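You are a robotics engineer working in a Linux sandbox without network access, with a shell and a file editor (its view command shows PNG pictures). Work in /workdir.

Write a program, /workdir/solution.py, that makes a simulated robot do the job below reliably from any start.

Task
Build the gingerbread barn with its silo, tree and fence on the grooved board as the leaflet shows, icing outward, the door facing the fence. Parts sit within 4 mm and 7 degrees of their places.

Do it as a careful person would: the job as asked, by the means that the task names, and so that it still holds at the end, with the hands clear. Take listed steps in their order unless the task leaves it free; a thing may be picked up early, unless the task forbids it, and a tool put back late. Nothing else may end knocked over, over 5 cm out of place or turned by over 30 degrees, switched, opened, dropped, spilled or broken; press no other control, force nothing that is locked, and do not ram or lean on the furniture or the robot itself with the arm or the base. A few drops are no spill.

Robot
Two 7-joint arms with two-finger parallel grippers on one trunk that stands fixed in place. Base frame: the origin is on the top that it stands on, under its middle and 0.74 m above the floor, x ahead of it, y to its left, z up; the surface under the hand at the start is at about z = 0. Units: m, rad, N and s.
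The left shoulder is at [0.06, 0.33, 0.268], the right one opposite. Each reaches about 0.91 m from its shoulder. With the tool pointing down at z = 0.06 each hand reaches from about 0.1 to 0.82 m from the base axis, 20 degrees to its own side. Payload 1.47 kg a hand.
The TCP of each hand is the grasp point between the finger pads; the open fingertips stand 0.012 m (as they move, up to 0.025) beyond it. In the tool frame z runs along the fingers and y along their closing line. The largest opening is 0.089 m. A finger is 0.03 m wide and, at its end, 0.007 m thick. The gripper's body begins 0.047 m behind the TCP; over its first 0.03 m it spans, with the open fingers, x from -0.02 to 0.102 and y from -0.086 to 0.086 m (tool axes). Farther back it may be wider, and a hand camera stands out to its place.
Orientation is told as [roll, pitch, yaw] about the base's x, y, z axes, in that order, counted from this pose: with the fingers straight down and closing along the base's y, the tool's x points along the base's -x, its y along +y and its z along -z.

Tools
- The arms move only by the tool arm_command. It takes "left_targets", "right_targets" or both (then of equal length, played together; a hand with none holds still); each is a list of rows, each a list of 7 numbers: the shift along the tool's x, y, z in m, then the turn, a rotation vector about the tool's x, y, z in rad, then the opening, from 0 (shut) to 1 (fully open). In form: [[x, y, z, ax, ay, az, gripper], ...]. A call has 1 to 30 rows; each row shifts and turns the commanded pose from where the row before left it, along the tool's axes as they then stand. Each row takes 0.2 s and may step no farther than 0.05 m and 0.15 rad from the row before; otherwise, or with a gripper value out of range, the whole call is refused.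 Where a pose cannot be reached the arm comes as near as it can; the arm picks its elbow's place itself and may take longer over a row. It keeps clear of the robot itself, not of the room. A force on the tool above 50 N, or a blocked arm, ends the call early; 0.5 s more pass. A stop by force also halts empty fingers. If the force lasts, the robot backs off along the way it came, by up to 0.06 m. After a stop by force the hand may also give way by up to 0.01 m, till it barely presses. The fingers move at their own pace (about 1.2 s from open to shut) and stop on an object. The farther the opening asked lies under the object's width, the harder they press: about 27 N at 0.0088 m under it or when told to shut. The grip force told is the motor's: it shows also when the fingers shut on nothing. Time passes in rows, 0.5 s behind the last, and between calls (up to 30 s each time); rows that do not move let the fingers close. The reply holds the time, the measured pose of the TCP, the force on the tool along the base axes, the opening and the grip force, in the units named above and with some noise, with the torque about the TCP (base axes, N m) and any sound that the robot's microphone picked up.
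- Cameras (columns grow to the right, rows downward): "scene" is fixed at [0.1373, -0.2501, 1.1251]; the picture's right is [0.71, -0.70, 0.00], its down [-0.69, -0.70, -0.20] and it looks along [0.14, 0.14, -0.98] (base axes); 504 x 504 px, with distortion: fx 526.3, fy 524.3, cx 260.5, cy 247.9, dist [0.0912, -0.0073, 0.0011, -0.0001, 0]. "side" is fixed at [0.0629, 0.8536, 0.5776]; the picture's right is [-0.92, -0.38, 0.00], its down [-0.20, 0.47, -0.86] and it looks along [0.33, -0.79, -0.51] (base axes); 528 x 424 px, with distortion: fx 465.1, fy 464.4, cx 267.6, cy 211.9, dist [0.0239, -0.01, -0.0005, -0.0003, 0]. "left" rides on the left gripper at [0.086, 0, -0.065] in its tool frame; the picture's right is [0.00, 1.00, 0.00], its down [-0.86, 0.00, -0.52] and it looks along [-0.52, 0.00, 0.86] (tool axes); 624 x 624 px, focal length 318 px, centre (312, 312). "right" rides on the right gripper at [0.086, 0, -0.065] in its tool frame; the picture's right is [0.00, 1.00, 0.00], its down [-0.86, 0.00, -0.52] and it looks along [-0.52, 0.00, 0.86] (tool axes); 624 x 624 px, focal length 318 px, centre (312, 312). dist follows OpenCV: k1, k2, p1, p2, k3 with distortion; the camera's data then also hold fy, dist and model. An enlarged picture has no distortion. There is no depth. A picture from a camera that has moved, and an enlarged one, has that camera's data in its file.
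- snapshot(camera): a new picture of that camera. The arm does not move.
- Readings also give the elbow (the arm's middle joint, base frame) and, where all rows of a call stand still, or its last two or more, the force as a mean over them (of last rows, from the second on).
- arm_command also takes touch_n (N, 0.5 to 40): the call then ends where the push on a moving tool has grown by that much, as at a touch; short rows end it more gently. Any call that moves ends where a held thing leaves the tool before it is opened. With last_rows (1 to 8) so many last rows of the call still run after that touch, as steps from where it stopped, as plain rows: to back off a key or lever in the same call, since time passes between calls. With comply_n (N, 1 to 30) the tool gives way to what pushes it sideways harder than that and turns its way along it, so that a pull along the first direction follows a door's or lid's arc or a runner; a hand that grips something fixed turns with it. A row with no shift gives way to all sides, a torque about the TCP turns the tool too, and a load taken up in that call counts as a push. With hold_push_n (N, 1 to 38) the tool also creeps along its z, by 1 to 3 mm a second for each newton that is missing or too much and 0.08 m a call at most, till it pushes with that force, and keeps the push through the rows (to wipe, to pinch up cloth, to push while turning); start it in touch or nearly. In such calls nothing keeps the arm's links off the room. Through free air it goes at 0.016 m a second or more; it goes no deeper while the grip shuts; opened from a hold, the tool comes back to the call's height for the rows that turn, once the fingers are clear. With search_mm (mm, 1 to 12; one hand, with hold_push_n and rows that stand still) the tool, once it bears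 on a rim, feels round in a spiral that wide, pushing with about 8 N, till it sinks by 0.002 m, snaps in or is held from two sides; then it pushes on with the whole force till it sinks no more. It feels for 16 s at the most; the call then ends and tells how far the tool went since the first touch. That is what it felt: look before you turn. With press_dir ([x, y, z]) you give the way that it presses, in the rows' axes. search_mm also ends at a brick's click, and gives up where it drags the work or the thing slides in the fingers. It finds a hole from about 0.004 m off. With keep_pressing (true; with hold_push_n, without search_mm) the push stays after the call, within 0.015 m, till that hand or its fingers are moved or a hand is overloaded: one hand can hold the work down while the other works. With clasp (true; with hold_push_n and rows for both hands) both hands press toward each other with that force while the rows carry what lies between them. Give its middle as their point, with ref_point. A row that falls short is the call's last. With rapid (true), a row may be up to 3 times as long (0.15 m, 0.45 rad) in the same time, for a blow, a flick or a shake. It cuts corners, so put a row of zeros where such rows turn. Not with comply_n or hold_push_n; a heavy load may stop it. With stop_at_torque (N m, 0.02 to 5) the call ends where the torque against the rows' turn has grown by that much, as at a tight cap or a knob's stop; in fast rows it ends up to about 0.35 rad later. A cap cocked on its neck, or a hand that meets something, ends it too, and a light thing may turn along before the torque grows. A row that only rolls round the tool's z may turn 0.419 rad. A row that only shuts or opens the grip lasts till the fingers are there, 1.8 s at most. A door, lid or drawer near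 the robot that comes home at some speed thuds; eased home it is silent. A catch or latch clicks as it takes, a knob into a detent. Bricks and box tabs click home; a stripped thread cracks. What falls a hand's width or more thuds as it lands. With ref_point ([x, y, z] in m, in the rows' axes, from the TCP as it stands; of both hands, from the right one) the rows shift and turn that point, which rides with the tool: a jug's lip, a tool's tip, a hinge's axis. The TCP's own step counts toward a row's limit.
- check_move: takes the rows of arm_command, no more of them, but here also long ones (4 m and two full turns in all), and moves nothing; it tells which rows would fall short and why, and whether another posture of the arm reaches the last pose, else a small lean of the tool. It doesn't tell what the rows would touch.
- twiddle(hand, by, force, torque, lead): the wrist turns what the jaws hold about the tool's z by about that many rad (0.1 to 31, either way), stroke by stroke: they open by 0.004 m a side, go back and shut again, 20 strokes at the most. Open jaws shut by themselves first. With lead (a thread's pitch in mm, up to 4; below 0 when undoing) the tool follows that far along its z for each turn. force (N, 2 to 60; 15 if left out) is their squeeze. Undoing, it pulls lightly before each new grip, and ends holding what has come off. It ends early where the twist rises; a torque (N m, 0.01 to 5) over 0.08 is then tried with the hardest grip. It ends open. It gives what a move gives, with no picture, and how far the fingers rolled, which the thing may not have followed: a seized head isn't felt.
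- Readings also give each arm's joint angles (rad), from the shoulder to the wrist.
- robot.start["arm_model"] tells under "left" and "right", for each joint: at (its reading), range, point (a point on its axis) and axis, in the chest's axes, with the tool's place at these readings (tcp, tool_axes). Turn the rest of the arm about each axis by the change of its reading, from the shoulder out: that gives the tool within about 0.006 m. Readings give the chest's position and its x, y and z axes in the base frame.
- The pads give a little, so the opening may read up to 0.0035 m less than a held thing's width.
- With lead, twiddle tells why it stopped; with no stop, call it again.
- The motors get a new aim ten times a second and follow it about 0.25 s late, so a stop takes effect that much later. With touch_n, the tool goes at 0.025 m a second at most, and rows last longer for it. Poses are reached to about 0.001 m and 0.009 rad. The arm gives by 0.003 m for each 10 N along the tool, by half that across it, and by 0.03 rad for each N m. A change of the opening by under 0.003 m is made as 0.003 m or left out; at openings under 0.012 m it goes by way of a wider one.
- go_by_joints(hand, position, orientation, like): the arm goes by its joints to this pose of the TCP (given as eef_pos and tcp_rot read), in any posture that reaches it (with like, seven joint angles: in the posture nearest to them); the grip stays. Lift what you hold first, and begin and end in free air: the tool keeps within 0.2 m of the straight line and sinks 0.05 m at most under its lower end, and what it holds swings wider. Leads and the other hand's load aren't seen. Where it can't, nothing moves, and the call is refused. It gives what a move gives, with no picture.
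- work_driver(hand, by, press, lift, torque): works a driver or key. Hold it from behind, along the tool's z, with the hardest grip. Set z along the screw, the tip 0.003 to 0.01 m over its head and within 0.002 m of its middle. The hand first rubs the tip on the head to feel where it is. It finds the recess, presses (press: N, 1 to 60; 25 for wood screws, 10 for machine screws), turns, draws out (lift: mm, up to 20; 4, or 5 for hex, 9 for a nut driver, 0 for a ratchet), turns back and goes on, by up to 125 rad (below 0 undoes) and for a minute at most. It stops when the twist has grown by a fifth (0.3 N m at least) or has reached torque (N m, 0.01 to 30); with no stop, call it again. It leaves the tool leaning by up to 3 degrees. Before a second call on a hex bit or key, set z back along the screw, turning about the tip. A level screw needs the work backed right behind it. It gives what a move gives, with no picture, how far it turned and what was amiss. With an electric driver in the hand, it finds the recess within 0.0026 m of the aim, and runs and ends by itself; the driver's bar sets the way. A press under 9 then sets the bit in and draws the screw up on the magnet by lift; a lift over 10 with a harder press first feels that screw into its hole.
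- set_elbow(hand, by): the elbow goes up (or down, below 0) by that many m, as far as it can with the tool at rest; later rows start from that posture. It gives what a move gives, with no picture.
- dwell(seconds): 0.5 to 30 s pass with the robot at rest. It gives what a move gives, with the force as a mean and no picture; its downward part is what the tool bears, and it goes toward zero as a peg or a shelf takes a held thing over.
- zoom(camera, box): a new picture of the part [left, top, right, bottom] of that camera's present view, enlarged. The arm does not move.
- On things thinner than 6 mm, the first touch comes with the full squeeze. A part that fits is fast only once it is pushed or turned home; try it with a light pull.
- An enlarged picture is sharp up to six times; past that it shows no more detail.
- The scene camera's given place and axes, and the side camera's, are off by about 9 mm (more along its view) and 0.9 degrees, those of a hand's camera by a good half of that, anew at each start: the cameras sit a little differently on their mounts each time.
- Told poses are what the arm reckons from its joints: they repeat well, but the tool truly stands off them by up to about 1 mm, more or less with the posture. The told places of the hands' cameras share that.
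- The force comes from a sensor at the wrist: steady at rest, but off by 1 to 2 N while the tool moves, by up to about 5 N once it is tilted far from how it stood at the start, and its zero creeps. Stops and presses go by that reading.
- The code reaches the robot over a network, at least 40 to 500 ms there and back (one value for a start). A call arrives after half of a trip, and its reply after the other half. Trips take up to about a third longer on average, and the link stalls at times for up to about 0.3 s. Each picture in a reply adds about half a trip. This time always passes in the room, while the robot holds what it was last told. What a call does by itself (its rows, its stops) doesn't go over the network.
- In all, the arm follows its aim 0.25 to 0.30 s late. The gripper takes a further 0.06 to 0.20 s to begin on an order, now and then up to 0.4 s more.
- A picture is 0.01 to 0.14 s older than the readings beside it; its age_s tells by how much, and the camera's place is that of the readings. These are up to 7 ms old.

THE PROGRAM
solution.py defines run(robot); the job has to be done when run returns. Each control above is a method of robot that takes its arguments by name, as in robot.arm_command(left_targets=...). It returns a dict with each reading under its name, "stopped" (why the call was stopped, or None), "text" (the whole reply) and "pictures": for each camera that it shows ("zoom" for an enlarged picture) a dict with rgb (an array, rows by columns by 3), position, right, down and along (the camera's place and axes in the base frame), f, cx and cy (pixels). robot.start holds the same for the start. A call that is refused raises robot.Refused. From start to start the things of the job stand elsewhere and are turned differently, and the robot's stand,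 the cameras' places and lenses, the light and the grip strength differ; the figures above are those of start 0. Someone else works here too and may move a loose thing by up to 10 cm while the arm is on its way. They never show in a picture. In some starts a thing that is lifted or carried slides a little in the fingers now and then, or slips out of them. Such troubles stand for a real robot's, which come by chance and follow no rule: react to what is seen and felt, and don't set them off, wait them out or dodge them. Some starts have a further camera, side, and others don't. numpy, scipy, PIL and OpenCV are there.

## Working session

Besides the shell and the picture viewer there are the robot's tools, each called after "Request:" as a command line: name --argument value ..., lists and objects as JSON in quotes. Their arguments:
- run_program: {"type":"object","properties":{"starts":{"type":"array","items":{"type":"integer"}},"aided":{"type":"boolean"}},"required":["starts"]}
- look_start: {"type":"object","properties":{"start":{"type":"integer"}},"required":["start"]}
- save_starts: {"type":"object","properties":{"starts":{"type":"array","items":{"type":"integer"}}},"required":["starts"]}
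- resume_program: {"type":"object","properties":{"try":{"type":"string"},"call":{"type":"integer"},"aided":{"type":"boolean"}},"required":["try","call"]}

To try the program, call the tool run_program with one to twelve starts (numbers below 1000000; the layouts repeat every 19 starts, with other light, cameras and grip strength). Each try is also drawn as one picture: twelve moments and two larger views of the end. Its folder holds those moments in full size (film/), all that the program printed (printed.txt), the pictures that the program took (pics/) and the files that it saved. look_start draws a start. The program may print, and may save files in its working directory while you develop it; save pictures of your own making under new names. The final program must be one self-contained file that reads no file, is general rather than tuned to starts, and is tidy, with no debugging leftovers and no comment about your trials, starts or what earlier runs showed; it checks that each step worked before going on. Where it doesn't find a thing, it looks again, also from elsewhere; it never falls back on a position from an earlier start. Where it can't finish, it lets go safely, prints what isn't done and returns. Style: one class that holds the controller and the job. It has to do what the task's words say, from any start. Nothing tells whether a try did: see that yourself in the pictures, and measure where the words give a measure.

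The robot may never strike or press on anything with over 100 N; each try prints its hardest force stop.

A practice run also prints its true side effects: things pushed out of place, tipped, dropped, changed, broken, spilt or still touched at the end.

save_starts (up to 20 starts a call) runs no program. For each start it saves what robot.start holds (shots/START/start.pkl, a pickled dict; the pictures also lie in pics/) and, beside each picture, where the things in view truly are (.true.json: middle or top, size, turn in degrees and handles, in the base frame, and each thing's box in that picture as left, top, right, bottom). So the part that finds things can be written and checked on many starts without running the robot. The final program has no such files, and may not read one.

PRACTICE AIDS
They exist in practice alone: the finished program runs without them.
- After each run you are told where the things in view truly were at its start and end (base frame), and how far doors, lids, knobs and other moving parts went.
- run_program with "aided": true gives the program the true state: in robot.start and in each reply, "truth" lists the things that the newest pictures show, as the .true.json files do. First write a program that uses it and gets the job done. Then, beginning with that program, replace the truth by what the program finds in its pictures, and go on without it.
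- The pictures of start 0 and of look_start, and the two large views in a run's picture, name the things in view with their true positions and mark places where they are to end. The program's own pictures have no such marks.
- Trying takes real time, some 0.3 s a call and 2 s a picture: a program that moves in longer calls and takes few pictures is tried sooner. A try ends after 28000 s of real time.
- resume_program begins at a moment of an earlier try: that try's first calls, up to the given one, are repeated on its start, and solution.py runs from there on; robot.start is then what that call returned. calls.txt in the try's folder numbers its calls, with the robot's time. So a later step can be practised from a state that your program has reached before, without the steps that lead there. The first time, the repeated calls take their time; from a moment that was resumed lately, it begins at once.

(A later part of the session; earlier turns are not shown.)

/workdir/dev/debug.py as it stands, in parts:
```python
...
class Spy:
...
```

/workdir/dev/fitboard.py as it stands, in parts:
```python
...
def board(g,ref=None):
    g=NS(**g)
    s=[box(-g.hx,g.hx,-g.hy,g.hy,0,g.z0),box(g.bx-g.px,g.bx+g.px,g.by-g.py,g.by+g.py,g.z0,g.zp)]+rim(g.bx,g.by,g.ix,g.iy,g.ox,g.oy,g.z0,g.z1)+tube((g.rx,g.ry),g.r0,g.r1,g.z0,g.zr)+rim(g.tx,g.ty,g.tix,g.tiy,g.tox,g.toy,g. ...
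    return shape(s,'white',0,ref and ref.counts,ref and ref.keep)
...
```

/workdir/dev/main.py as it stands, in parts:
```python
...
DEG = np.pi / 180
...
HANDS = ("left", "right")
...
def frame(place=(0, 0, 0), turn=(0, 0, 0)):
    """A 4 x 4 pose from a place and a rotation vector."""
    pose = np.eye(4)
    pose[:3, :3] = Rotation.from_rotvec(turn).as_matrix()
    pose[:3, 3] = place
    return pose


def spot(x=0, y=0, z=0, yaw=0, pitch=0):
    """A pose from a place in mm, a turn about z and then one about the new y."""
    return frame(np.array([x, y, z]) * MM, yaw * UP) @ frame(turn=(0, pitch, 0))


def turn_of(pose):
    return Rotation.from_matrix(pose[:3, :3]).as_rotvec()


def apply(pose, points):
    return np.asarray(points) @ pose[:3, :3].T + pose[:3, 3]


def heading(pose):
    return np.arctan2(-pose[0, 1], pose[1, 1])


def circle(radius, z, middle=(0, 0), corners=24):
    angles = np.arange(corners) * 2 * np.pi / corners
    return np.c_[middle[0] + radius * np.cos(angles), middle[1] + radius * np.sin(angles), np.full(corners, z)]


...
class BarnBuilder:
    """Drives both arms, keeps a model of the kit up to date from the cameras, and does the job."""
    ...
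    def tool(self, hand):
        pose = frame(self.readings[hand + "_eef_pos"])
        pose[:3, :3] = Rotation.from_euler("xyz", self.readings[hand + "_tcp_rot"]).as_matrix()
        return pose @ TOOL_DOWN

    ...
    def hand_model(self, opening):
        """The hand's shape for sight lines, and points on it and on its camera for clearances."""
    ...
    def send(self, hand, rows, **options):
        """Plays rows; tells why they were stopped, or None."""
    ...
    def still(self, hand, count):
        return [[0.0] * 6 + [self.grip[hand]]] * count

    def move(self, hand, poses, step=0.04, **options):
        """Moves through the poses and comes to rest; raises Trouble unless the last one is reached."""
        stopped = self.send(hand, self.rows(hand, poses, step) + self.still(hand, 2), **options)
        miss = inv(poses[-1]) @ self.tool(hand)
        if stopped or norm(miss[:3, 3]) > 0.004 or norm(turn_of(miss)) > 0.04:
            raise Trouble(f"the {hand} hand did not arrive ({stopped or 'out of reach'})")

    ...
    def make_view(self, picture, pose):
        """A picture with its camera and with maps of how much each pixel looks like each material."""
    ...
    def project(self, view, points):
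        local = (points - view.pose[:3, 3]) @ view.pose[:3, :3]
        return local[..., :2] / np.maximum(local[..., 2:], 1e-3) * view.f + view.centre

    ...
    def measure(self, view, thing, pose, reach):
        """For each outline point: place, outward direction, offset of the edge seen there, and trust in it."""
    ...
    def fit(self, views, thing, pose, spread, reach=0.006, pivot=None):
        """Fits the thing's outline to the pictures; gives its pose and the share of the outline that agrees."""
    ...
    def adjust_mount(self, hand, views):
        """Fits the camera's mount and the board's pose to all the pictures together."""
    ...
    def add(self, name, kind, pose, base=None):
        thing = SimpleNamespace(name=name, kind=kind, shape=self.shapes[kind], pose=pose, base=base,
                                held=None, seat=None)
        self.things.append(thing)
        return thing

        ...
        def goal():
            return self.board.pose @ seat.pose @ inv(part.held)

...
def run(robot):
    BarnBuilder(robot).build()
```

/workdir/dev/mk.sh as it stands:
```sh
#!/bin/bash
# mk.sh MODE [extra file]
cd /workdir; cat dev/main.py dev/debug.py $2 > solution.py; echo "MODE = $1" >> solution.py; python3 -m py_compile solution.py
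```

View /tmp/m.png

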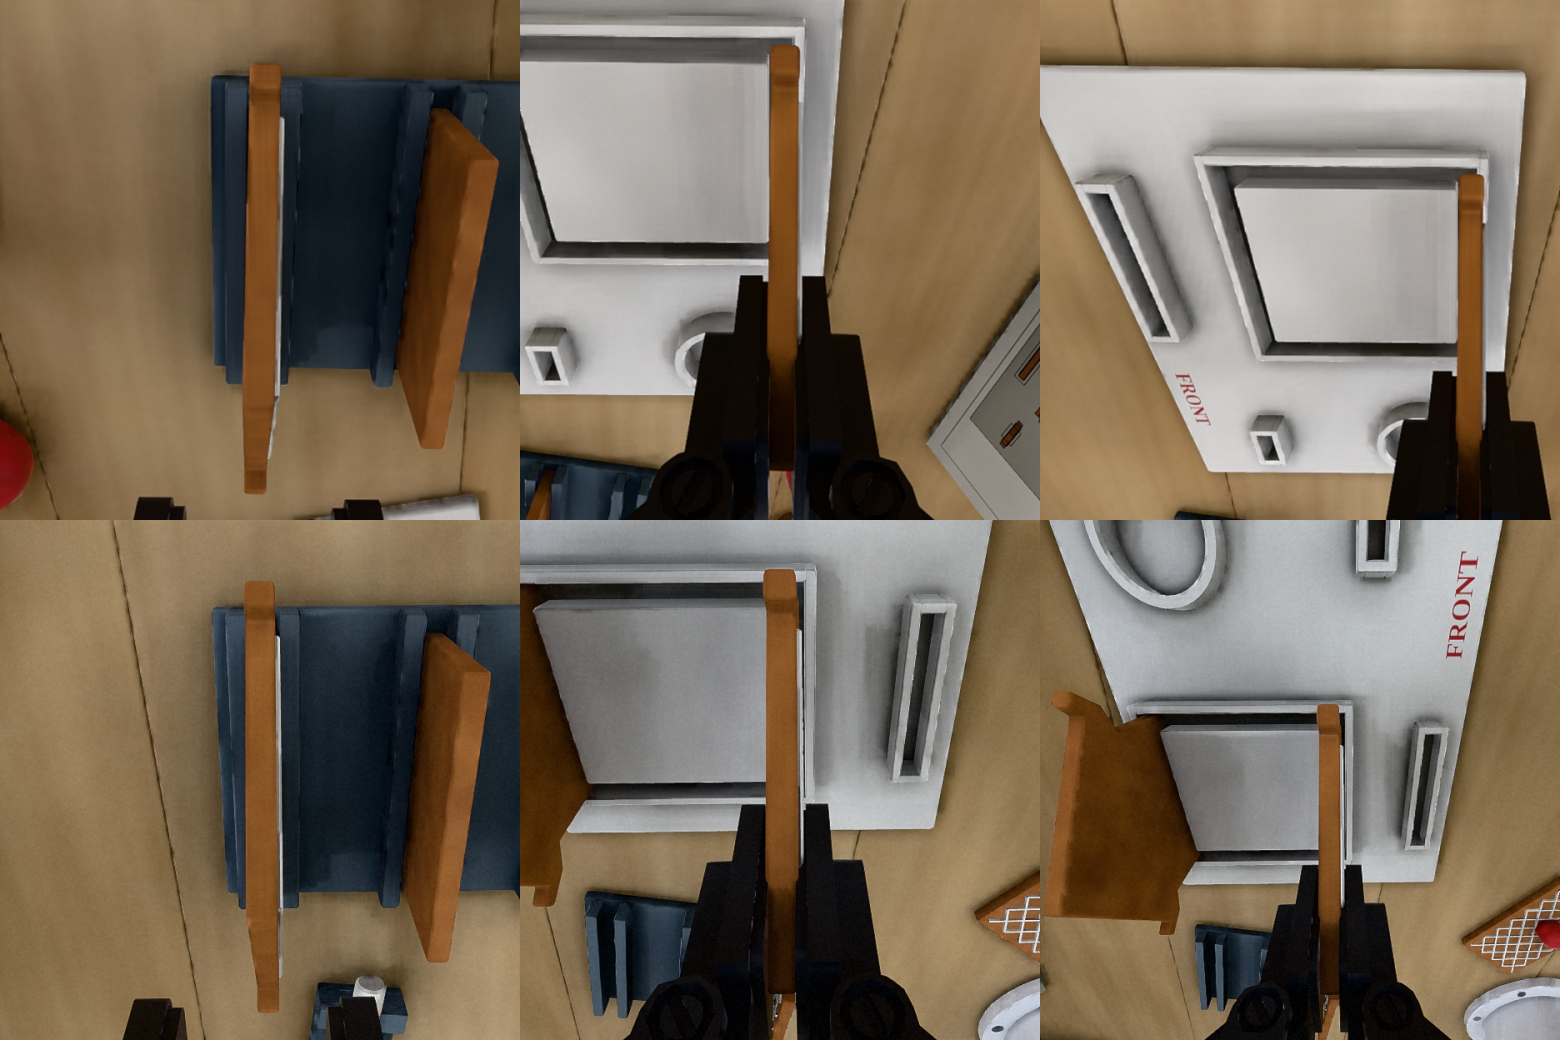

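```bash
cd /workdir; cat > dev/replay.py <<'E'
"""Offline replay of the views of a run."""
import sys,glob,json,pickle,numpy as np,cv2
sys.path.insert(0,'/workdir/dev')
from main import *
np.set_printoptions(precision=2,suppress=True,linewidth=200)
class Fake:
    def __init__(s,start=0): s.start=pickle.load(open(f'/workdir/shots/{start}/start.pkl','rb'))
def builder(start=0): return BarnBuilder(Fake(start))
def index(run):
    out={}
    for f in sorted(glob.glob(f'{run}/pics/*.json')):
        if 'true' in f: continue
        j=json.load(open(f)); out.setdefault((tuple(j['position']),tuple(j['along']),round(j['f'],1),round(j['cx'],1),j.get('age_s')),f[:-5]+'.png')
    return out
_idx={}
def load(b,run,n):
    d=pickle.load(open(f'{run}/view{n:04d}.pkl','rb'))
    if run not in _idx: _idx[run]=index(run)
    p=d['pic']; f=_idx[run][(tuple(p['position']),tuple(p['along']),round(p['f'],1),round(p['cx'],1),p.get('age_s'))]
    p=dict(p); p['rgb']=cv2.imread(f)[:,:,::-1].copy()
    v=b.make_view(p,d['pose']); v.hand,v.tool=d['hand'],d['tool']
    if d['hand']: v.fingers=b.hand_model(d['opening'])
    b.things=[]
    for name,kind,pose,held,seat in d['things']:
        t=b.add(name,kind,pose); t.held=held
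        if kind=='board': b.board=t
    v.d=d; v.file=f; v.raw=p['rgb']
    return v
def views(run): return [int(f[-8:-4]) for f in sorted(glob.glob(f'{run}/view*.pkl'))]
def draw(b,v,thing,pose,im=None,reach=0.002,up=2):
    if im is None: im=cv2.resize(v.raw[:,:,::-1],None,fx=up,fy=up,interpolation=cv2.INTER_CUBIC)
    pts,ac,off,tr=b.measure(v,thing,pose,reach)
    for p,q,t in zip(b.project(v,pts),b.project(v,pts+ac*off[:,None]),tr):
        cv2.circle(im,tuple(((p+0.5)*up-0.5).round().astype(int).tolist()),1,(0,255,0),-1)
        if t>0.3: cv2.circle(im,tuple(((q+0.5)*up-0.5).round().astype(int).tolist()),1,(255,0,255),-1)
    return im
E
python3 - <<'E'
import sys; sys.path.insert(0,'dev')
from replay import *
b=builder(); run='runs/007_start0'
for n in views(run):
    v=load(b,run,n); p=v.d['pic']
    print(n,v.hand,apply(inv(v.tool),p['position'])*1000, p['age_s'], end=' ')
    if n>43 and n not in(45,66):
        P=spot(315,54,0,-83*DEG)
        pose,s=b.fit([v],b.board,P,[0.01,0.01,1e-5,1e-5,1e-5,0.1],0.004)
        pose2,s2=b.fit([v],b.board,P,[0.01,0.01,0.01,0.02,0.02,0.1],0.004)
        print(pose[:3,3]*1000,turn_of(pose@inv(P))*1000,round(s,2),'|',pose2[:3,3]*1000,turn_of(pose2@inv(P))*1000,round(s2,2),end='')
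    print()
E
```

```text
7 left [ 86.19   1.03 -65.06] 0.021 
10 left [ 85.52   0.18 -64.34] 0.03 
13 left [ 85.44  -0.43 -65.2 ] 0.038 
16 left [ 86.33  -0.88 -64.81] 0.041 
19 left [ 86.74  -0.9  -65.17] 0.039 
22 left [ 87.33   0.33 -64.93] 0.028 
26 right [ 85.56  -0.43 -64.28] 0.033 
29 right [ 85.63   0.49 -64.66] 0.04 
32 right [ 86.48   1.01 -64.11] 0.019 
35 right [ 87.16   0.64 -64.3 ] 0.041 
39 right [ 87.1   -0.26 -64.69] 0.013 
42 right [ 86.63  -0.78 -64.59] 0.022 
45 right [ 86.37  -1.05 -64.25] 0.032 
53 right [ 85.91   0.85 -64.44] 0.04 [315.    54.01  -0.  ] [0.   0.   5.11] 0.75 | [314.92  53.7   -0.61] [-1.95  4.15  3.68] 0.74
54 right [ 85.9    0.95 -64.44] 0.034 [315.08  54.3   -0.  ] [-0.  -0.   4.4] 0.9 | [314.87  53.81  -0.47] [-1.58 -0.07  5.15] 0.85
60 right [ 86.16   0.75 -64.37] 0.027 [314.95  54.02  -0.  ] [0.   0.   5.37] 0.87 | [314.9   54.2    0.15] [7.42 4.35 5.54] 0.83
66 left [ 85.34  -0.03 -65.12] 0.025 
73 left [ 85.59  -0.33 -64.89] 0.018 [314.05  53.81  -0.  ] [-0.   -0.    6.64] 0.73 | [313.91  53.97  -0.32] [ 0.44 -3.97  5.22] 0.72
74 left [ 85.61  -0.43 -64.99] 0.025 [314.    53.69  -0.  ] [-0.   -0.    5.94] 0.89 | [313.97  53.85  -0.45] [ 2.53 -3.08  5.75] 0.87
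78 left [ 85.52   0.1  -64.84] 0.04 [314.59  53.89  -0.  ] [-0.   -0.    6.72] 0.83 | [314.51  53.95  -0.1 ] [-0.35 -2.41  5.64] 0.83
79 left [ 85.69   0.19 -64.85] 0.014 [314.66  54.03  -0.  ] [ 0.   -0.    6.03] 0.9 | [314.64  54.01  -0.19] [ 2.82 -3.56  5.51] 0.89
83 left [ 85.26  -0.45 -65.16] 0.041 [314.17  53.65  -0.  ] [-0.   -0.    7.63] 0.83 | [314.05  53.79  -0.3 ] [ 0.37 -3.68  5.93] 0.8
84 left [ 85.37  -0.54 -65.15] 0.024 [314.05  53.67  -0.  ] [ 0.  -0.   6.3] 0.86 | [314.04  53.74  -0.28] [ 2.7  -3.74  6.07] 0.85
88 left [ 85.3   -0.4  -64.89] 0.035 [314.12  53.52  -0.  ] [-0.   -0.    6.72] 0.91 | [314.01  53.63  -0.21] [-0.04 -4.27  5.02] 0.85
89 left [ 85.2   -0.42 -64.79] 0.042 [314.16  53.5   -0.  ] [ 0.   -0.    5.84] 0.87 | [314.14  53.55  -0.23] [ 2.27 -2.06  5.73] 0.86
```

```bash
cd /workdir; python3 - <<'E'
import sys; sys.path.insert(0,'dev')
from replay import *
b=builder(); run='runs/007_start0'
for n in views(run):
    v=load(b,run,n); p=v.d['pic']
    print(n,v.hand,(np.array(p['position'])-apply(v.tool,(0.086,0,-0.065)))*1000, v.tool[:3,3], round(heading(v.tool)/DEG))
for s in range(19):
    st=pickle.load(open(f'shots/{s}/start.pkl','rb'))
    b.readings=st
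    print(s,[ (np.array(st['pictures'][h]['position'])-apply(b.tool(h),(0.086,0,-0.065)))*1000 for h in HANDS], st['chest position'])
E
```

```text
7 left [-0.05  1.04  0.06] [0.35 0.13 0.24] -7
10 left [ 0.27  0.65 -0.45] [ 0.37 -0.13  0.31] 53
13 left [0.18 0.68 0.21] [0.18 0.03 0.23] 113
16 left [ 0.67  0.68 -0.13] [0.32 0.23 0.28] 158
19 left [ 0.14  1.16 -0.09] [ 0.49 -0.02  0.3 ] -147
22 left [ 0.27  1.34 -0.07] [0.21 0.03 0.23] -87
26 right [ 0.55 -0.29 -0.71] [ 0.37 -0.04  0.22] 17
29 right [ 0.67  0.03 -0.19] [0.35 0.24 0.3 ] -44
32 right [ 1.09  0.47 -0.79] [0.14 0.02 0.28] -99
35 right [ 1.32  0.17 -0.7 ] [ 0.38 -0.07  0.23] -144
39 right [ 0.96 -0.13 -0.67] [ 0.35 -0.13  0.31] 156
42 right [ 0.84 -0.54 -0.41] [0.23 0.07 0.23] 96
45 right [ 1.01 -0.48 -0.74] [ 0.32 -0.19  0.17] 84
53 right [ 0.87  0.02 -0.55] [0.38 0.1  0.12] -83
54 right [ 0.96  0.02 -0.55] [0.38 0.1  0.12] -83
60 right [ 0.73  0.25 -0.62] [0.38 0.1  0.16] -83
66 left [0.08 0.65 0.12] [0.38 0.28 0.17] 86
73 left [ 0.28  0.45 -0.11] [0.29 0.09 0.12] 97
74 left [ 0.38  0.44 -0.02] [0.29 0.09 0.12] 97
78 left [-0.16  0.46 -0.16] [0.29 0.09 0.12] 98
79 left [-0.23  0.28 -0.15] [0.29 0.09 0.12] 98
83 left [0.35 0.8  0.13] [0.29 0.09 0.13] 97
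84 left [0.46 0.7  0.13] [0.29 0.09 0.13] 97
88 left [ 0.31  0.74 -0.13] [0.29 0.09 0.13] 97
89 left [ 0.31  0.84 -0.24] [0.29 0.09 0.13] 97
0 [array([-0.3,  1. , -0.1]), array([ 0.4,  0.1, -0.6])] [-0.0, -0.0001, 0.2681]
1 [array([-0.  , -1.17, -0.1 ]), array([-1.1 , -0.27, -0.4 ])] [-0.0001, 0.0, 0.2681]
2 [array([-0.57, -0.87, -0.13]), array([-1.63,  0.2 , -0.67])] [-0.0001, 0.0001, 0.268]
3 [array([-3.64, -0.3 , -1.51]), array([-1. ,  0.8, -0.6])] [-0.0002, 0.0002, 0.2681]
4 [array([0.4, 0.2, 0. ]), array([-0. , -0.5, -0.3])] [-0.0001, 0.0, 0.2682]
5 [array([ 0.4,  0.1, -0.2]), array([ 0.1, -1.1, -0.6])] [-0.0002, -0.0, 0.268]
6 [array([ 0.5 , -0.33,  0.3 ]), array([-0.9 , -0.83, -0.6 ])] [-0.0002, 0.0001, 0.2679]
7 [array([0.3, 0.7, 0.3]), array([ 0.03, -0.4 , -0.79])] [0.0001, 0.0001, 0.2679]
8 [array([-0.3 , -0.67, -0.2 ]), array([-1. ,  0.1, -0.5])] [-0.0, -0.0001, 0.2681]
9 [array([-1.  , -0.47, -0.1 ]), array([-1.1,  0.6, -1. ])] [-0.0001, -0.0001, 0.2679]
10 [array([-0.07, -0.7 ,  0.17]), array([-0.77, -0.39, -0.33])] [-0.0001, -0.0001, 0.268]
11 [array([ 0.1,  0.7, -0.1]), array([ 0.7, -0.7, -1.3])] [0.0, -0.0, 0.268]
12 [array([ 0.2, -0.5, -0.2]), array([-0.5 , -0.57, -0.6 ])] [0.0, -0.0, 0.2682]
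13 [array([ 0.2,  0.7, -0.3]), array([ 0.4, -0.7, -0.8])] [-0.0001, -0.0, 0.268]
14 [array([-0.8, -0.6, -0.4]), array([-1. ,  0.5, -0.6])] [0.0, 0.0002, 0.2681]
15 [array([-0.5 , -0.77, -0.3 ]), array([-1.3 ,  0.27, -0.4 ])] [0.0, 0.0002, 0.2679]
16 [array([ 0.5,  0.9, -0.1]), array([ 0.27, -0.91, -0.67])] [0.0001, 0.0001, 0.2679]
17 [array([-0.03, -0.67,  0.33]), array([-0.9 , -0.37, -0.7 ])] [0.0001, 0.0, 0.2681]
18 [array([ 0.03, -0.63, -0.23]), array([-0.8, -0.5, -0.5])] [0.0001, -0.0001, 0.2678]
```

```bash
cd /workdir; cat > /tmp/exp.py <<'E'

class Exp(Debug):
    def build(self):
        h="left"; self.grip[h]=0
        home=self.tool(h)
        def rep(tag,goal):
            e=inv(goal)@self.tool(h); print(tag,self.readings['t'],(self.tool(h)[:3,3]-goal[:3,3])*1000,turn_of(e)*1000,self.readings[h+'_contact_force'],self.readings[h+'_moment'])
        for d in [(0,0,0.02),(0.03,0,0.02),(0.03,0.03,0.02),(0,0,0),(0,0,0.001),(0.001,0,0.001),(0.001,0.0005,0.001),(0,0,0.1),(0,0,0)]:
            g=frame(d)@home
            self.move(h,[g]); rep("moved",g)
            for k in range(3):
                self.readings.update(self.robot.dwell(seconds=0.5)); rep("   ",g)
def run(robot):
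    b=Exp.__new__(Exp)
    import types
    robot.start.setdefault("chest position",[0,0,0.268])
    st=dict(robot.start)
    if "arm_model" not in st: st["arm_model"]={h:{"point":[[0.06,0.33 if h=="left" else -0.33,0]]} for h in HANDS}
    spy=Spy(robot); spy.start=st
    Exp(spy).build()
E
dev/mk.sh Aided /tmp/exp.py
```

```text
(no output)
```

Request:
resume_program --try "007_start0" --call 72

```text
start 0: the program ran to its end; ended at 168 s after 36 calls; force stops 0; side effects: gb front is still touched; picture: runs/008_start0/film.png
truly, at the start (base frame, m): grooved cake board middle [0.315, 0.054, 0.01], turned -83.0 degrees; door gable middle [0.377, 0.279, 0.055], turned -94.0 degrees; window gable middle [0.317, -0.193, 0.055], turned -96.0 degrees; gingerbread wall middle [0.325, 0.282, 0.034], turned -94.0 degrees; gingerbread roof middle [0.103, 0.193, 0.012], turned -34.0 degrees; gingerbread wall middle [0.265, -0.187, 0.034], turned -96.0 degrees; gingerbread roof middle [0.378, -0.464, 0.012], turned -71.0 degrees; peppermint stick middle [0.353, 0.419, 0.02], turned 170.0 degrees; gingerbread silo middle [0.439, -0.202, 0.043], turned -44.0 degrees; candy dome middle [0.434, -0.113, 0.015], turned -171.0 degrees; gingerbread tree middle [0.214, -0.181, 0.044], turned -96.0 degrees; gingerbread fence middle [0.274, 0.286, 0.025], turned -94.0 degrees; gingerbread leaflet middle [0.614, 0.113, 0.133], turned -96.0 degrees; biscuit rest middle [0.265, -0.187, 0.009], turned -96.0 degrees; biscuit rest middle [0.325, 0.282, 0.009], turned -94.0 degrees; mixing bowl middle [0.585, -0.45, 0.058], turned -90.0 degrees
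truly, at the end (base frame, m): grooved cake board middle [0.315, 0.054, 0.01], turned -83.0 degrees; door gable middle [0.288, 0.088, 0.084], turned -83.0 degrees; window gable middle [0.381, 0.101, 0.057], turned 97.0 degrees; gingerbread wall middle [0.325, 0.282, 0.034], turned -94.0 degrees; gingerbread roof middle [0.103, 0.193, 0.012], turned -34.0 degrees; gingerbread wall middle [0.265, -0.187, 0.034], turned -96.0 degrees; gingerbread roof middle [0.378, -0.464, 0.012], turned -71.0 degrees; peppermint stick middle [0.353, 0.419, 0.02], turned 170.0 degrees; gingerbread silo middle [0.439, -0.202, 0.043], turned -44.0 degrees; candy dome middle [0.434, -0.113, 0.015], turned -171.0 degrees; gingerbread tree middle [0.214, -0.181, 0.044], turned -96.0 degrees; gingerbread fence middle [0.274, 0.286, 0.025], turned -94.0 degrees; biscuit rest middle [0.325, 0.282, 0.009], turned -94.0 degrees; biscuit rest middle [0.265, -0.187, 0.009], turned -96.0 degrees; gingerbread leaflet middle [0.614, 0.113, 0.133], turned -96.0 degrees; candy rest middle [0.353, 0.419, 0.01], turned -100.0 degrees
.1, 0.0, 0.0] [0.01, 0.03, 0.0]
    134.2 [0.3 0.2 0. ] [ 0. -0.  1.] [0.1, 0.1, -0.1] [0.0, 0.03, 0.0]
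    135.3 [0.3 0.2 0. ] [ 0. -0.  1.] [0.2, -0.1, 0.0] [0.03, 0.04, 0.0]
    136.3 [0.3 0.2 0. ] [ 0. -0.  1.] [0.2, -0.1, 0.0] [0.03, 0.03, 0.0]
moved 137.5 [-0.2 -0.4 -0.2] [ 0. -0.  1.] [0.4, -0.1, -0.3] [0.03, 0.06, 0.0]
    138.6 [-0.1 -0.4 -0.2] [ 0. -0.  1.] [0.4, -0.1, -0.4] [0.03, 0.07, 0.01]
    139.7 [-0.1 -0.4 -0.2] [ 0. -0.  1.] [0.4, 0.1, -0.3] [0.0, 0.06, 0.01]
    140.7 [-0.1 -0.4 -0.2] [ 0. -0.  1.] [0.5, -0.1, -0.3] [0.03, 0.08, 0.0]
moved 142.1 [-0.3  0.5 -0.4] [-2.    2.01 -1.99] [0.2, -0.1, -0.2] [0.04, 0.04, 0.01]
    143.2 [-0.2  0.5 -0.2] [-2.    2.01 -1.99] [0.3, 0.0, -0.2] [0.02, 0.05, 0.01]
    144.3 [-0.2  0.5 -0.2] [-2.    2.01 -1.99] [0.3, -0.1, -0.2] [0.03, 0.04, 0.01]
    145.4 [-0.2  0.5 -0.2] [-2.    2.01 -1.99] [0.2, -0.1, -0.3] [0.03, 0.04, 0.01]
moved 146.6 [ 0.6 -0.4 -0.3] [-2.    2.01 -1.99] [0.2, -0.2, -0.3] [0.05, 0.02, 0.01]
    147.7 [ 0.6 -0.4 -0.3] [-2.    2.01 -1.99] [0.2, 0.0, -0.4] [0.02, 0.03, 0.01]
    148.7 [ 0.6 -0.4 -0.3] [-2.    2.01 -1.99] [0.2, -0.1, -0.3] [0.05, 0.03, 0.01]
    149.8 [ 0.6 -0.4 -0.3] [-2.    2.01 -1.99] [0.3, -0.1, -0.3] [0.05, 0.04, 0.01]
moved 151.0 [-0.7 -0.4  0.2] [ 5. -3. -3.] [0.3, 0.1, -0.2] [0.01, 0.04, 0.01]
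    152.1 [-0.7 -0.4  0.2] [ 5. -3. -3.] [0.3, 0.2, -0.3] [-0.02, 0.05, 0.0]
    153.1 [-0.7 -0.4  0.2] [ 5. -3. -3.] [0.3, 0.1, -0.4] [0.0, 0.03, 0.01]
    154.2 [-0.7 -0.4  0.2] [ 5. -3. -3.] [0.3, 0.0, -0.2] [0.01, 0.05, 0.01]
moved 155.4 [0.3 0.3 0. ] [-3.01  2.98  5.01] [0.2, 0.0, -0.4] [0.02, 0.04, 0.0]
    156.4 [0.3 0.3 0. ] [-3.01  2.98  5.01] [0.3, -0.1, -0.5] [0.02, 0.04, 0.01]
    157.5 [0.3 0.3 0. ] [-3.01  2.98  5.01] [0.2, 0.1, -0.4] [0.0, 0.03, 0.0]
    158.6 [0.3 0.3 0. ] [-3.01  2.98  5.01] [0.3, 0.0, -0.5] [0.01, 0.05, 0.01]
moved 160.2 [-0.2  0.5  0.5] [ 3. -2. -3.] [0.2, 0.0, -0.5] [0.02, 0.02, 0.0]
    161.2 [-0.3  0.5  0.4] [ 3. -2. -3.] [0.3, 0.1, -0.5] [0.01, 0.04, 0.0]
    162.3 [-0.3  0.5  0.4] [ 3. -2. -3.] [0.2, 0.0, -0.6] [0.02, 0.04, 0.0]
    163.3 [-0.3  0.5  0.4] [ 3. -2. -3.] [0.2, 0.1, -0.6] [0.01, 0.02, 0.0]
moved 164.9 [-0.3 -0.2 -0.5] [-2.01  3.99  3.02] [0.2, 0.1, -0.4] [0.01, 0.04, 0.0]
    166.0 [-0.2 -0.2 -0.3] [-2.01  3.99  3.02] [0.2, 0.0, -0.6] [0.02, 0.04, 0.0]
    167.1 [-0.2 -0.2 -0.3] [-2.01  3.99  3.02] [0.2, -0.1, -0.5] [0.03, 0.04, 0.0]
    168.2 [-0.2 -0.2 -0.3] [-2.01  3.99  3.02] [0.2, 0.0, -0.4] [0.01, 0.03, 0.0]
```

```bash
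cd /workdir; python3 - <<'E'
import sys; sys.path.insert(0,'dev')
from replay import *
run='runs/007_start0'
for mode in ('tcp','cam'):
  for hand,ns,extra in (('left',[7,10,13,16,19,22],[74,79,84,89]),('right',[26,29,32,35,39,42],[54,60])):
    b=builder(); b.note=lambda *w: print(mode,*[x*1000 if isinstance(x,np.ndarray) else x for x in w])
    vs=[load(b,run,n) for n in extra+ns]
    for v in vs:
        if mode=='cam': v.tool[:3,3]=np.array(v.d['pic']['position'])-v.tool[:3,:3]@(0.086,0,-0.065)
    b.things=[b.board]; b.board.pose=spot(315,54,0,-83*DEG)
    b.adjust_mount(hand,vs[len(extra):])
    print('  board',b.board.pose[:3,3]*1000,heading(b.board.pose)/DEG)
    P=b.board.pose
    for n,v in zip(extra+ns,vs):
        v.pose=v.tool@b.mount[hand]
        pose,s=b.fit([v],b.board,P,[0.01,0.01,0.01,1e-5,1e-5,0.1],0.003)
        print('    ',n,(pose[:3,3]-P[:3,3])*1000,turn_of(pose@inv(P))[2]*1000,round(s,2))
E
```

```text
tcp calibrated left 6 0.9148799589164206 [ 0.08 -0.24  0.06  0.   -0.01  6.09  4.49  1.05 10.42 -9.82  2.72  8.68]
  board [314.78  53.89   0.06] -82.65132177537448
     74 [-0.78 -0.06 -0.34] 0.25564469059644246 0.69
     79 [-0.11  0.15 -0.08] 0.10062435304067599 0.72
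     84 [-0.71 -0.16 -0.17] 0.49042947858752434 0.66
     89 [-0.62 -0.33 -0.17] -0.00043156442364679 0.69
     7 [ 0.06 -0.41 -0.49] -0.24478572434711734 0.96
     10 [-0.16  0.63 -0.55] 0.25784568716429895 0.91
     13 [ 0.4   0.21 -0.23] -0.24442596898899618 0.89
     16 [-0.25 -0.55 -0.93] 0.583812207428025 0.96
     19 [-0.35  0.06 -0.41] -0.5829790216482887 0.94
     22 [ 0.56 -0.02 -0.61] -0.18373553024022257 0.98
tcp calibrated right 6 0.9273325737435119 [  0.23   0.03  -0.18  -0.01  -0.01   5.73  -0.81  -6.05   1.3  -11.09  -7.17 -11.25]
  board [315.06  53.77  -0.18] -82.67162471483104
     54 [-0.13  0.14 -0.18] -1.0962089571785967 0.8
     60 [-0.09 -0.12 -0.34] -1.0346613772527542 0.77
     26 [-0.18  0.25 -0.16] 0.2432659039802543 0.97
     29 [-0.02 -0.74 -0.71] -0.17850794741066905 0.92
     32 [ 0.57 -0.13 -0.65] -0.4414468552037548 0.9
     35 [-0.34  0.06 -0.56] 0.128238154018224 0.9
     39 [-0.19  0.64 -0.42] -0.038536865569013055 0.9
     42 [ 0.17  0.14 -0.45] -0.35988138834139244 0.99
cam calibrated left 6 0.9060213121068174 [-0.81  0.13  0.22  0.   -0.01  5.54  4.21  1.45 10.41 -9.72  3.28  9.81]
  board [315.03  54.82   0.22] -82.68283354445144
     74 [-0.59 -0.22 -0.36] -0.152967697891102 0.69
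     79 [-0.54 -0.17 -0.24] -0.3269066888893903 0.71
     84 [-0.45 -0.05 -0.07] 0.11781574354514199 0.66
     89 [-0.51 -0.09 -0.41] -0.4048258774769569 0.68
     7 [ 0.01 -0.33 -0.5 ] -0.4789384584648756 0.96
     10 [-0.06  0.54 -0.6 ] 0.32813063141185256 0.91
     13 [ 0.31  0.26 -0.28] -0.45777283686234316 0.89
     16 [-0.27 -0.62 -0.85] 0.09801125014843466 0.96
     19 [-0.64  0.14 -0.64] -0.7954406614995486 0.94
     22 [ 0.56  0.02 -0.48] -0.23471882419968337 0.98
cam calibrated right 6 0.9139131535637423 [  0.47   0.87   0.1   -0.    -0.01   6.12  -0.97  -5.27   0.75 -11.24  -6.61 -11.08]
  board [315.92  53.64   0.1 ] -82.64911068763665
     54 [-0.03 -0.14 -0.19] -1.3927221212293677 0.79
     60 [-0.19 -0.15 -0.39] -1.3292422397134587 0.77
     26 [-0.12  0.23 -0.18] -0.020780874369569376 0.97
     29 [-0.04 -0.66 -0.29] -0.29689639924064726 0.92
     32 [ 0.74 -0.11 -0.78] -0.6847345118040159 0.9
     35 [-0.26  0.09 -0.78] -0.2927877286232044 0.9
     39 [-0.37  0.73 -0.62] -0.21343281287227106 0.9
     42 [ 0.08  0.17 -0.32] -0.571791114197898 0.99
```

```bash
cd /workdir; cat > /tmp/exp.py <<'E'

class Exp(Debug):
    def build(self):
        h="left"; self.grip[h]=0
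        home=self.tool(h); cmd=np.zeros(6); out=[]
        def rep():
            r=self.robot.snapshot(camera=h); self.readings.update(r); p=r["pictures"][h]
            T=np.eye(4); T[:3,:3]=np.c_[p["right"],p["down"],p["along"]]; T[:3,3]=p["position"]; T=T@inv(self.nominal_mount)
            a,c=inv(home)@self.tool(h),inv(home)@T
            print("cmd",cmd*1000,"tcp",a[:3,3]*1000,turn_of(a)*1000,"cam",c[:3,3]*1000,turn_of(c)*1000,self.readings[h+"_joint angles"])
        rep()
        for d in [(0.0003,0,0,0,0,0)]*6+[(-0.0003,0,0,0,0,0)]*6+[(0,0.0004,0,0,0,0)]*5+[(0,-0.0004,0,0,0,0)]*5+[(0,0,0,0,0.003,0)]*4+[(0,0,0,0,-0.003,0)]*4+[(0,0,-0.02,0,0,0),(0,0,0.02,0,0,0),(0,0,0.005,0,0,0),(0,0,-0.005,0,0,0)]:
            cmd+=d
            self.send(h,[[*d,0]]+self.still(h,2)); rep()
def run(robot):
    robot.start.setdefault("chest position",[0,0,0.268])
    st=dict(robot.start)
    if "arm_model" not in st: st["arm_model"]={h:{"point":[[0.06,0.33 if h=="left" else -0.33,0]]} for h in HANDS}
    spy=Spy(robot); spy.start=st
    Exp(spy).build()
E
dev/mk.sh Aided /tmp/exp.py
```

```text
(no output)
```

Request:
resume_program --try "007_start0" --call 72

```text
start 0: the program ran to its end; ended at 172 s after 69 calls; force stops 0; side effects: gb front is still touched; picture: runs/009_start0/film.png
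truly, at the start (base frame, m): grooved cake board middle [0.315, 0.054, 0.01], turned -83.0 degrees; door gable middle [0.377, 0.279, 0.055], turned -94.0 degrees; window gable middle [0.317, -0.193, 0.055], turned -96.0 degrees; gingerbread wall middle [0.325, 0.282, 0.034], turned -94.0 degrees; gingerbread roof middle [0.103, 0.193, 0.012], turned -34.0 degrees; gingerbread wall middle [0.265, -0.187, 0.034], turned -96.0 degrees; gingerbread roof middle [0.378, -0.464, 0.012], turned -71.0 degrees; peppermint stick middle [0.353, 0.419, 0.02], turned 170.0 degrees; gingerbread silo middle [0.439, -0.202, 0.043], turned -44.0 degrees; candy dome middle [0.434, -0.113, 0.015], turned -171.0 degrees; gingerbread tree middle [0.214, -0.181, 0.044], turned -96.0 degrees; gingerbread fence middle [0.274, 0.286, 0.025], turned -94.0 degrees; gingerbread leaflet middle [0.614, 0.113, 0.133], turned -96.0 degrees; biscuit rest middle [0.265, -0.187, 0.009], turned -96.0 degrees; biscuit rest middle [0.325, 0.282, 0.009], turned -94.0 degrees; mixing bowl middle [0.585, -0.45, 0.058], turned -90.0 degrees
truly, at the end (base frame, m): grooved cake board middle [0.315, 0.054, 0.01], turned -83.0 degrees; door gable middle [0.288, 0.089, 0.085], turned -82.0 degrees; window gable middle [0.381, 0.101, 0.057], turned 97.0 degrees; gingerbread wall middle [0.325, 0.282, 0.034], turned -94.0 degrees; gingerbread roof middle [0.103, 0.193, 0.012], turned -34.0 degrees; gingerbread wall middle [0.265, -0.187, 0.034], turned -96.0 degrees; gingerbread roof middle [0.378, -0.464, 0.012], turned -71.0 degrees; peppermint stick middle [0.353, 0.419, 0.02], turned 170.0 degrees; gingerbread silo middle [0.439, -0.202, 0.043], turned -44.0 degrees; candy dome middle [0.434, -0.113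, 0.015], turned -171.0 degrees; gingerbread tree middle [0.214, -0.181, 0.044], turned -96.0 degrees; gingerbread fence middle [0.274, 0.286, 0.025], turned -94.0 degrees; biscuit rest middle [0.325, 0.282, 0.009], turned -94.0 degrees; biscuit rest middle [0.265, -0.187, 0.009], turned -96.0 degrees; gingerbread leaflet middle [0.614, 0.113, 0.133], turned -96.0 degrees; candy rest middle [0.353, 0.419, 0.01], turned -100.0 degrees
68, 2.665, -0.384, 0.819, -0.33]
cmd [0.  0.8 0.  0.  0.  0. ] tcp [ 0.34  1.26 -0.2 ] [ 0. -0.  1.] cam [-0.47  0.85 -0.1 ] [-0.04 -0.03  0.74] [1.566, -0.41, -0.768, 2.665, -0.384, 0.819, -0.332]
cmd [0.  0.4 0.  0.  0.  0. ] tcp [ 0.34  1.26 -0.2 ] [ 0. -0.  1.] cam [-0.47  0.85 -0.2 ] [-0.04 -0.03  0.74] [1.566, -0.41, -0.768, 2.665, -0.384, 0.819, -0.332]
cmd [0. 0. 0. 0. 0. 0.] tcp [ 0.22 -0.17 -0.2 ] [ 0. -0.  1.] cam [-0.41 -0.45 -0.21] [-0.42 -0.14  1.01] [1.566, -0.405, -0.771, 2.663, -0.382, 0.817, -0.335]
cmd [0. 0. 0. 0. 3. 0.] tcp [ 0.22 -0.17 -0.2 ] [ 0. -0.  1.] cam [-0.41 -0.45 -0.22] [-0.47 -0.16  1.01] [1.566, -0.405, -0.771, 2.663, -0.382, 0.817, -0.335]
cmd [0. 0. 0. 0. 6. 0.] tcp [ 0.03 -0.2  -0.  ] [-2.01 12.    1.05] cam [-0.31 -0.44  0.13] [-1.8  12.    0.83] [1.562, -0.415, -0.775, 2.672, -0.384, 0.806, -0.339]
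cmd [0. 0. 0. 0. 9. 0.] tcp [ 0.03 -0.2  -0.  ] [-2.01 12.    1.05] cam [-0.31 -0.45  0.13] [-1.71 12.01  0.86] [1.562, -0.415, -0.775, 2.672, -0.384, 0.806, -0.339]
cmd [ 0.  0.  0.  0. 12.  0.] tcp [ 0.03 -0.2  -0.  ] [-2.01 12.    1.05] cam [-0.31 -0.45  0.13] [-1.71 12.01  0.86] [1.562, -0.415, -0.775, 2.672, -0.384, 0.806, -0.339]
cmd [0. 0. 0. 0. 9. 0.] tcp [ 0.03 -0.2  -0.  ] [-2.01 12.    1.05] cam [-0.31 -0.45  0.13] [-1.71 12.01  0.86] [1.562, -0.415, -0.775, 2.672, -0.384, 0.806, -0.339]
cmd [0. 0. 0. 0. 6. 0.] tcp [ 0.03 -0.2  -0.  ] [-2.01 12.    1.05] cam [-0.31 -0.45  0.13] [-1.71 12.01  0.9 ] [1.562, -0.415, -0.775, 2.672, -0.384, 0.806, -0.339]
cmd [0. 0. 0. 0. 3. 0.] tcp [ 0.03 -0.2  -0.  ] [-2.01 12.    1.05] cam [-0.31 -0.45  0.13] [-1.71 12.01  0.86] [1.562, -0.415, -0.775, 2.672, -0.384, 0.806, -0.339]
cmd [0. 0. 0. 0. 0. 0.] tcp [ 0.22 -0.17  0.1 ] [ 0. -0.  1.] cam [-0.31 -0.44  0.3 ] [-0.06 -0.06  0.66] [1.566, -0.405, -0.771, 2.663, -0.382, 0.815, -0.335]
cmd [  0.   0. -20.   0.   0.   0.] tcp [ -0.08   0.66 -20.1 ] [ 0. -0.  1.] cam [ -0.76   0.06 -20.2 ] [-0.27 -0.02  0.95] [1.576, -0.471, -0.759, 2.635, -0.405, 0.902, -0.309]
cmd [0. 0. 0. 0. 0. 0.] tcp [-0.47  0.54  0.3 ] [ 0. -0.  1.] cam [-0.99  0.07  0.28] [-0.3  -0.24  0.95] [1.585, -0.415, -0.791, 2.665, -0.398, 0.82, -0.323]
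cmd [0. 0. 5. 0. 0. 0.] tcp [-0.11  0.07  4.6 ] [ 0. -0.  1.] cam [-0.56 -0.06  4.48] [-0.42 -0.13  0.71] [1.588, -0.4, -0.798, 2.669, -0.394, 0.803, -0.328]
cmd [0. 0. 0. 0. 0. 0.] tcp [ 0.38  0.15 -0.5 ] [ 0. -0.  1.] cam [-0.49  0.23 -0.2 ] [-0.08  0.    0.87] [1.583, -0.414, -0.787, 2.663, -0.394, 0.822, -0.325]
```

```bash
cd /workdir; cat runs/009_start0/printed.txt | sed 's/  */ /g'
```

```text
cmd [0. 0. 0. 0. 0. 0.] tcp [0. 0. 0.] [-0. -0. -0.] cam [-0.32 -0.24 0.2 ] [-0.3 0.1 0.86] [1.567, -0.407, -0.773, 2.663, -0.384, 0.817, -0.333]
cmd [0.3 0. 0. 0. 0. 0. ] tcp [ 0. 0. -0.1] [ 0. -0. 1.] cam [-0.42 -0.26 0.11] [-0.4 0.16 1.05] [1.567, -0.408, -0.773, 2.663, -0.386, 0.819, -0.333]
cmd [0.6 0. 0. 0. 0. 0. ] tcp [ 0. 0. -0.1] [ 0. -0. 1.] cam [-0.42 -0.26 0.1 ] [-0.4 0.09 1.04] [1.567, -0.408, -0.773, 2.663, -0.386, 0.819, -0.333]
cmd [0.9 0. 0. 0. 0. 0. ] tcp [1.35 0.48 0.3 ] [ 0. -0. 1.] cam [0.65 0.01 0.11] [-0.41 0.12 0.71] [1.571, -0.403, -0.773, 2.662, -0.38, 0.815, -0.333]
cmd [1.2 0. 0. 0. 0. 0. ] tcp [1.35 0.48 0.3 ] [ 0. -0. 1.] cam [0.65 0.01 0.1 ] [-0.4 -0.02 0.71] [1.571, -0.403, -0.773, 2.662, -0.38, 0.815, -0.333]
cmd [1.5 0. 0. 0. 0. 0. ] tcp [1.35 0.48 0.3 ] [ 0. -0. 1.] cam [0.65 0.01 0.11] [-0.4 0.05 0.71] [1.571, -0.403, -0.773, 2.662, -0.38, 0.815, -0.333]
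cmd [1.8 0. 0. 0. 0. 0. ] tcp [1.35 0.48 0.3 ] [ 0. -0. 1.] cam [0.65 0.01 0.1 ] [-0.42 -0.02 0.75] [1.571, -0.403, -0.773, 2.662, -0.38, 0.815, -0.333]
cmd [1.5 0. 0. 0. 0. 0. ] tcp [1.35 0.48 0.3 ] [ 0. -0. 1.] cam [0.65 0.01 0.11] [-0.42 0.05 0.75] [1.571, -0.403, -0.773, 2.662, -0.38, 0.815, -0.333]
cmd [1.2 0. 0. 0. 0. 0. ] tcp [1.35 0.48 0.3 ] [ 0. -0. 1.] cam [0.65 0.01 0.1 ] [-0.4 -0.02 0.71] [1.571, -0.403, -0.773, 2.662, -0.38, 0.815, -0.333]
cmd [0.9 0. 0. 0. 0. 0. ] tcp [1.35 0.48 0.3 ] [ 0. -0. 1.] cam [0.64 0.11 0.1 ] [-0.42 -0.02 0.75] [1.571, -0.403, -0.773, 2.662, -0.38, 0.815, -0.333]
cmd [0.6 0. 0. 0. 0. 0. ] tcp [1.35 0.48 0.3 ] [ 0. -0. 1.] cam [0.65 0.01 0.1 ] [-0.42 -0.02 0.75] [1.571, -0.403, -0.773, 2.662, -0.38, 0.815, -0.333]
cmd [0.3 0. 0. 0. 0. 0. ] tcp [0.17 0.22 0.3 ] [ 0. -0. 1.] cam [-0.44 -0.15 0.38] [-0.47 -0.16 0.96] [1.567, -0.407, -0.773, 2.665, -0.384, 0.817, -0.333]
cmd [0. 0. 0. 0. 0. 0.] tcp [0.17 0.22 0.3 ] [ 0. -0. 1.] cam [-0.44 -0.16 0.38] [-0.5 -0.17 1.06] [1.567, -0.407, -0.773, 2.665, -0.384, 0.817, -0.333]
cmd [0. 0.4 0. 0. 0. 0. ] tcp [0.17 0.22 0.3 ] [ 0. -0. 1.] cam [-0.44 -0.16 0.38] [-0.5 -0.17 1.06] [1.567, -0.407, -0.773, 2.665, -0.384, 0.817, -0.333]
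cmd [0. 0.8 0. 0. 0. 0. ] tcp [0.69 0.9 0.5 ] [ 0. -0. 1.] cam [-0.06 0.6 0.47] [-0.34 -0.37 0.95] [1.569, -0.405, -0.771, 2.665, -0.382, 0.815, -0.332]
cmd [0. 1.2 0. 0. 0. 0. ] tcp [0.25 1.14 0.2 ] [ 0. -0. 1.] cam [-0.38 0.86 0.18] [-0.27 -0.26 0.85] [1.567, -0.408, -0.77, 2.665, -0.384, 0.817, -0.33]
cmd [0. 1.6 0. 0. 0. 0. ] tcp [0.25 1.14 0.2 ] [ 0. -0. 1.] cam [-0.39 0.86 0.17] [-0.34 -0.37 0.95] [1.567, -0.408, -0.77, 2.665, -0.384, 0.817, -0.33]
cmd [0. 2. 0. 0. 0. 0.] tcp [0.05 2.73 0.31] [ 0. -0. 1.] cam [-0.45 2.36 0.43] [-0.3 0.25 0.86] [1.566, -0.412, -0.766, 2.669, -0.386, 0.817, -0.326]
cmd [0. 1.6 0. 0. 0. 0. ] tcp [0.05 2.73 0.31] [ 0. -0. 1.] cam [-0.46 2.36 0.51] [-0.29 0.07 0.86] [1.566, -0.41, -0.766, 2.669, -0.386, 0.817, -0.326]
cmd [0. 1.2 0. 0. 0. 0. ] tcp [ 0.34 1.26 -0.3 ] [ 0. -0. 1.] cam [-0.47 0.85 -0.3 ] [-0.03 -0.14 0.74] [1.566, -0.41, -0.768, 2.665, -0.384, 0.819, -0.33]
cmd [0. 0.8 0. 0. 0. 0. ] tcp [ 0.34 1.26 -0.2 ] [ 0. -0. 1.] cam [-0.47 0.85 -0.1 ] [-0.04 -0.03 0.74] [1.566, -0.41, -0.768, 2.665, -0.384, 0.819, -0.332]
cmd [0. 0.4 0. 0. 0. 0. ] tcp [ 0.34 1.26 -0.2 ] [ 0. -0. 1.] cam [-0.47 0.85 -0.2 ] [-0.04 -0.03 0.74] [1.566, -0.41, -0.768, 2.665, -0.384, 0.819, -0.332]
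cmd [0. 0. 0. 0. 0. 0.] tcp [ 0.22 -0.17 -0.2 ] [ 0. -0. 1.] cam [-0.41 -0.45 -0.21] [-0.42 -0.14 1.01] [1.566, -0.405, -0.771, 2.663, -0.382, 0.817, -0.335]
cmd [0. 0. 0. 0. 3. 0.] tcp [ 0.22 -0.17 -0.2 ] [ 0. -0. 1.] cam [-0.41 -0.45 -0.22] [-0.47 -0.16 1.01] [1.566, -0.405, -0.771, 2.663, -0.382, 0.817, -0.335]
cmd [0. 0. 0. 0. 6. 0.] tcp [ 0.03 -0.2 -0. ] [-2.01 12. 1.05] cam [-0.31 -0.44 0.13] [-1.8 12. 0.83] [1.562, -0.415, -0.775, 2.672, -0.384, 0.806, -0.339]
cmd [0. 0. 0. 0. 9. 0.] tcp [ 0.03 -0.2 -0. ] [-2.01 12. 1.05] cam [-0.31 -0.45 0.13] [-1.71 12.01 0.86] [1.562, -0.415, -0.775, 2.672, -0.384, 0.806, -0.339]
cmd [ 0. 0. 0. 0. 12. 0.] tcp [ 0.03 -0.2 -0. ] [-2.01 12. 1.05] cam [-0.31 -0.45 0.13] [-1.71 12.01 0.86] [1.562, -0.415, -0.775, 2.672, -0.384, 0.806, -0.339]
cmd [0. 0. 0. 0. 9. 0.] tcp [ 0.03 -0.2 -0. ] [-2.01 12. 1.05] cam [-0.31 -0.45 0.13] [-1.71 12.01 0.86] [1.562, -0.415, -0.775, 2.672, -0.384, 0.806, -0.339]
cmd [0. 0. 0. 0. 6. 0.] tcp [ 0.03 -0.2 -0. ] [-2.01 12. 1.05] cam [-0.31 -0.45 0.13] [-1.71 12.01 0.9 ] [1.562, -0.415, -0.775, 2.672, -0.384, 0.806, -0.339]
cmd [0. 0. 0. 0. 3. 0.] tcp [ 0.03 -0.2 -0. ] [-2.01 12. 1.05] cam [-0.31 -0.45 0.13] [-1.71 12.01 0.86] [1.562, -0.415, -0.775, 2.672, -0.384, 0.806, -0.339]
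cmd [0. 0. 0. 0. 0. 0.] tcp [ 0.22 -0.17 0.1 ] [ 0. -0. 1.] cam [-0.31 -0.44 0.3 ] [-0.06 -0.06 0.66] [1.566, -0.405, -0.771, 2.663, -0.382, 0.815, -0.335]
cmd [ 0. 0. -20. 0. 0. 0.] tcp [ -0.08 0.66 -20.1 ] [ 0. -0. 1.] cam [ -0.76 0.06 -20.2 ] [-0.27 -0.02 0.95] [1.576, -0.471, -0.759, 2.635, -0.405, 0.902, -0.309]
cmd [0. 0. 0. 0. 0. 0.] tcp [-0.47 0.54 0.3 ] [ 0. -0. 1.] cam [-0.99 0.07 0.28] [-0.3 -0.24 0.95] [1.585, -0.415, -0.791, 2.665, -0.398, 0.82, -0.323]
cmd [0. 0. 5. 0. 0. 0.] tcp [-0.11 0.07 4.6 ] [ 0. -0. 1.] cam [-0.56 -0.06 4.48] [-0.42 -0.13 0.71] [1.588, -0.4, -0.798, 2.669, -0.394, 0.803, -0.328]
cmd [0. 0. 0. 0. 0. 0.] tcp [ 0.38 0.15 -0.5 ] [ 0. -0. 1.] cam [-0.49 0.23 -0.2 ] [-0.08 0. 0.87] [1.583, -0.414, -0.787, 2.663, -0.394, 0.822, -0.325]
```

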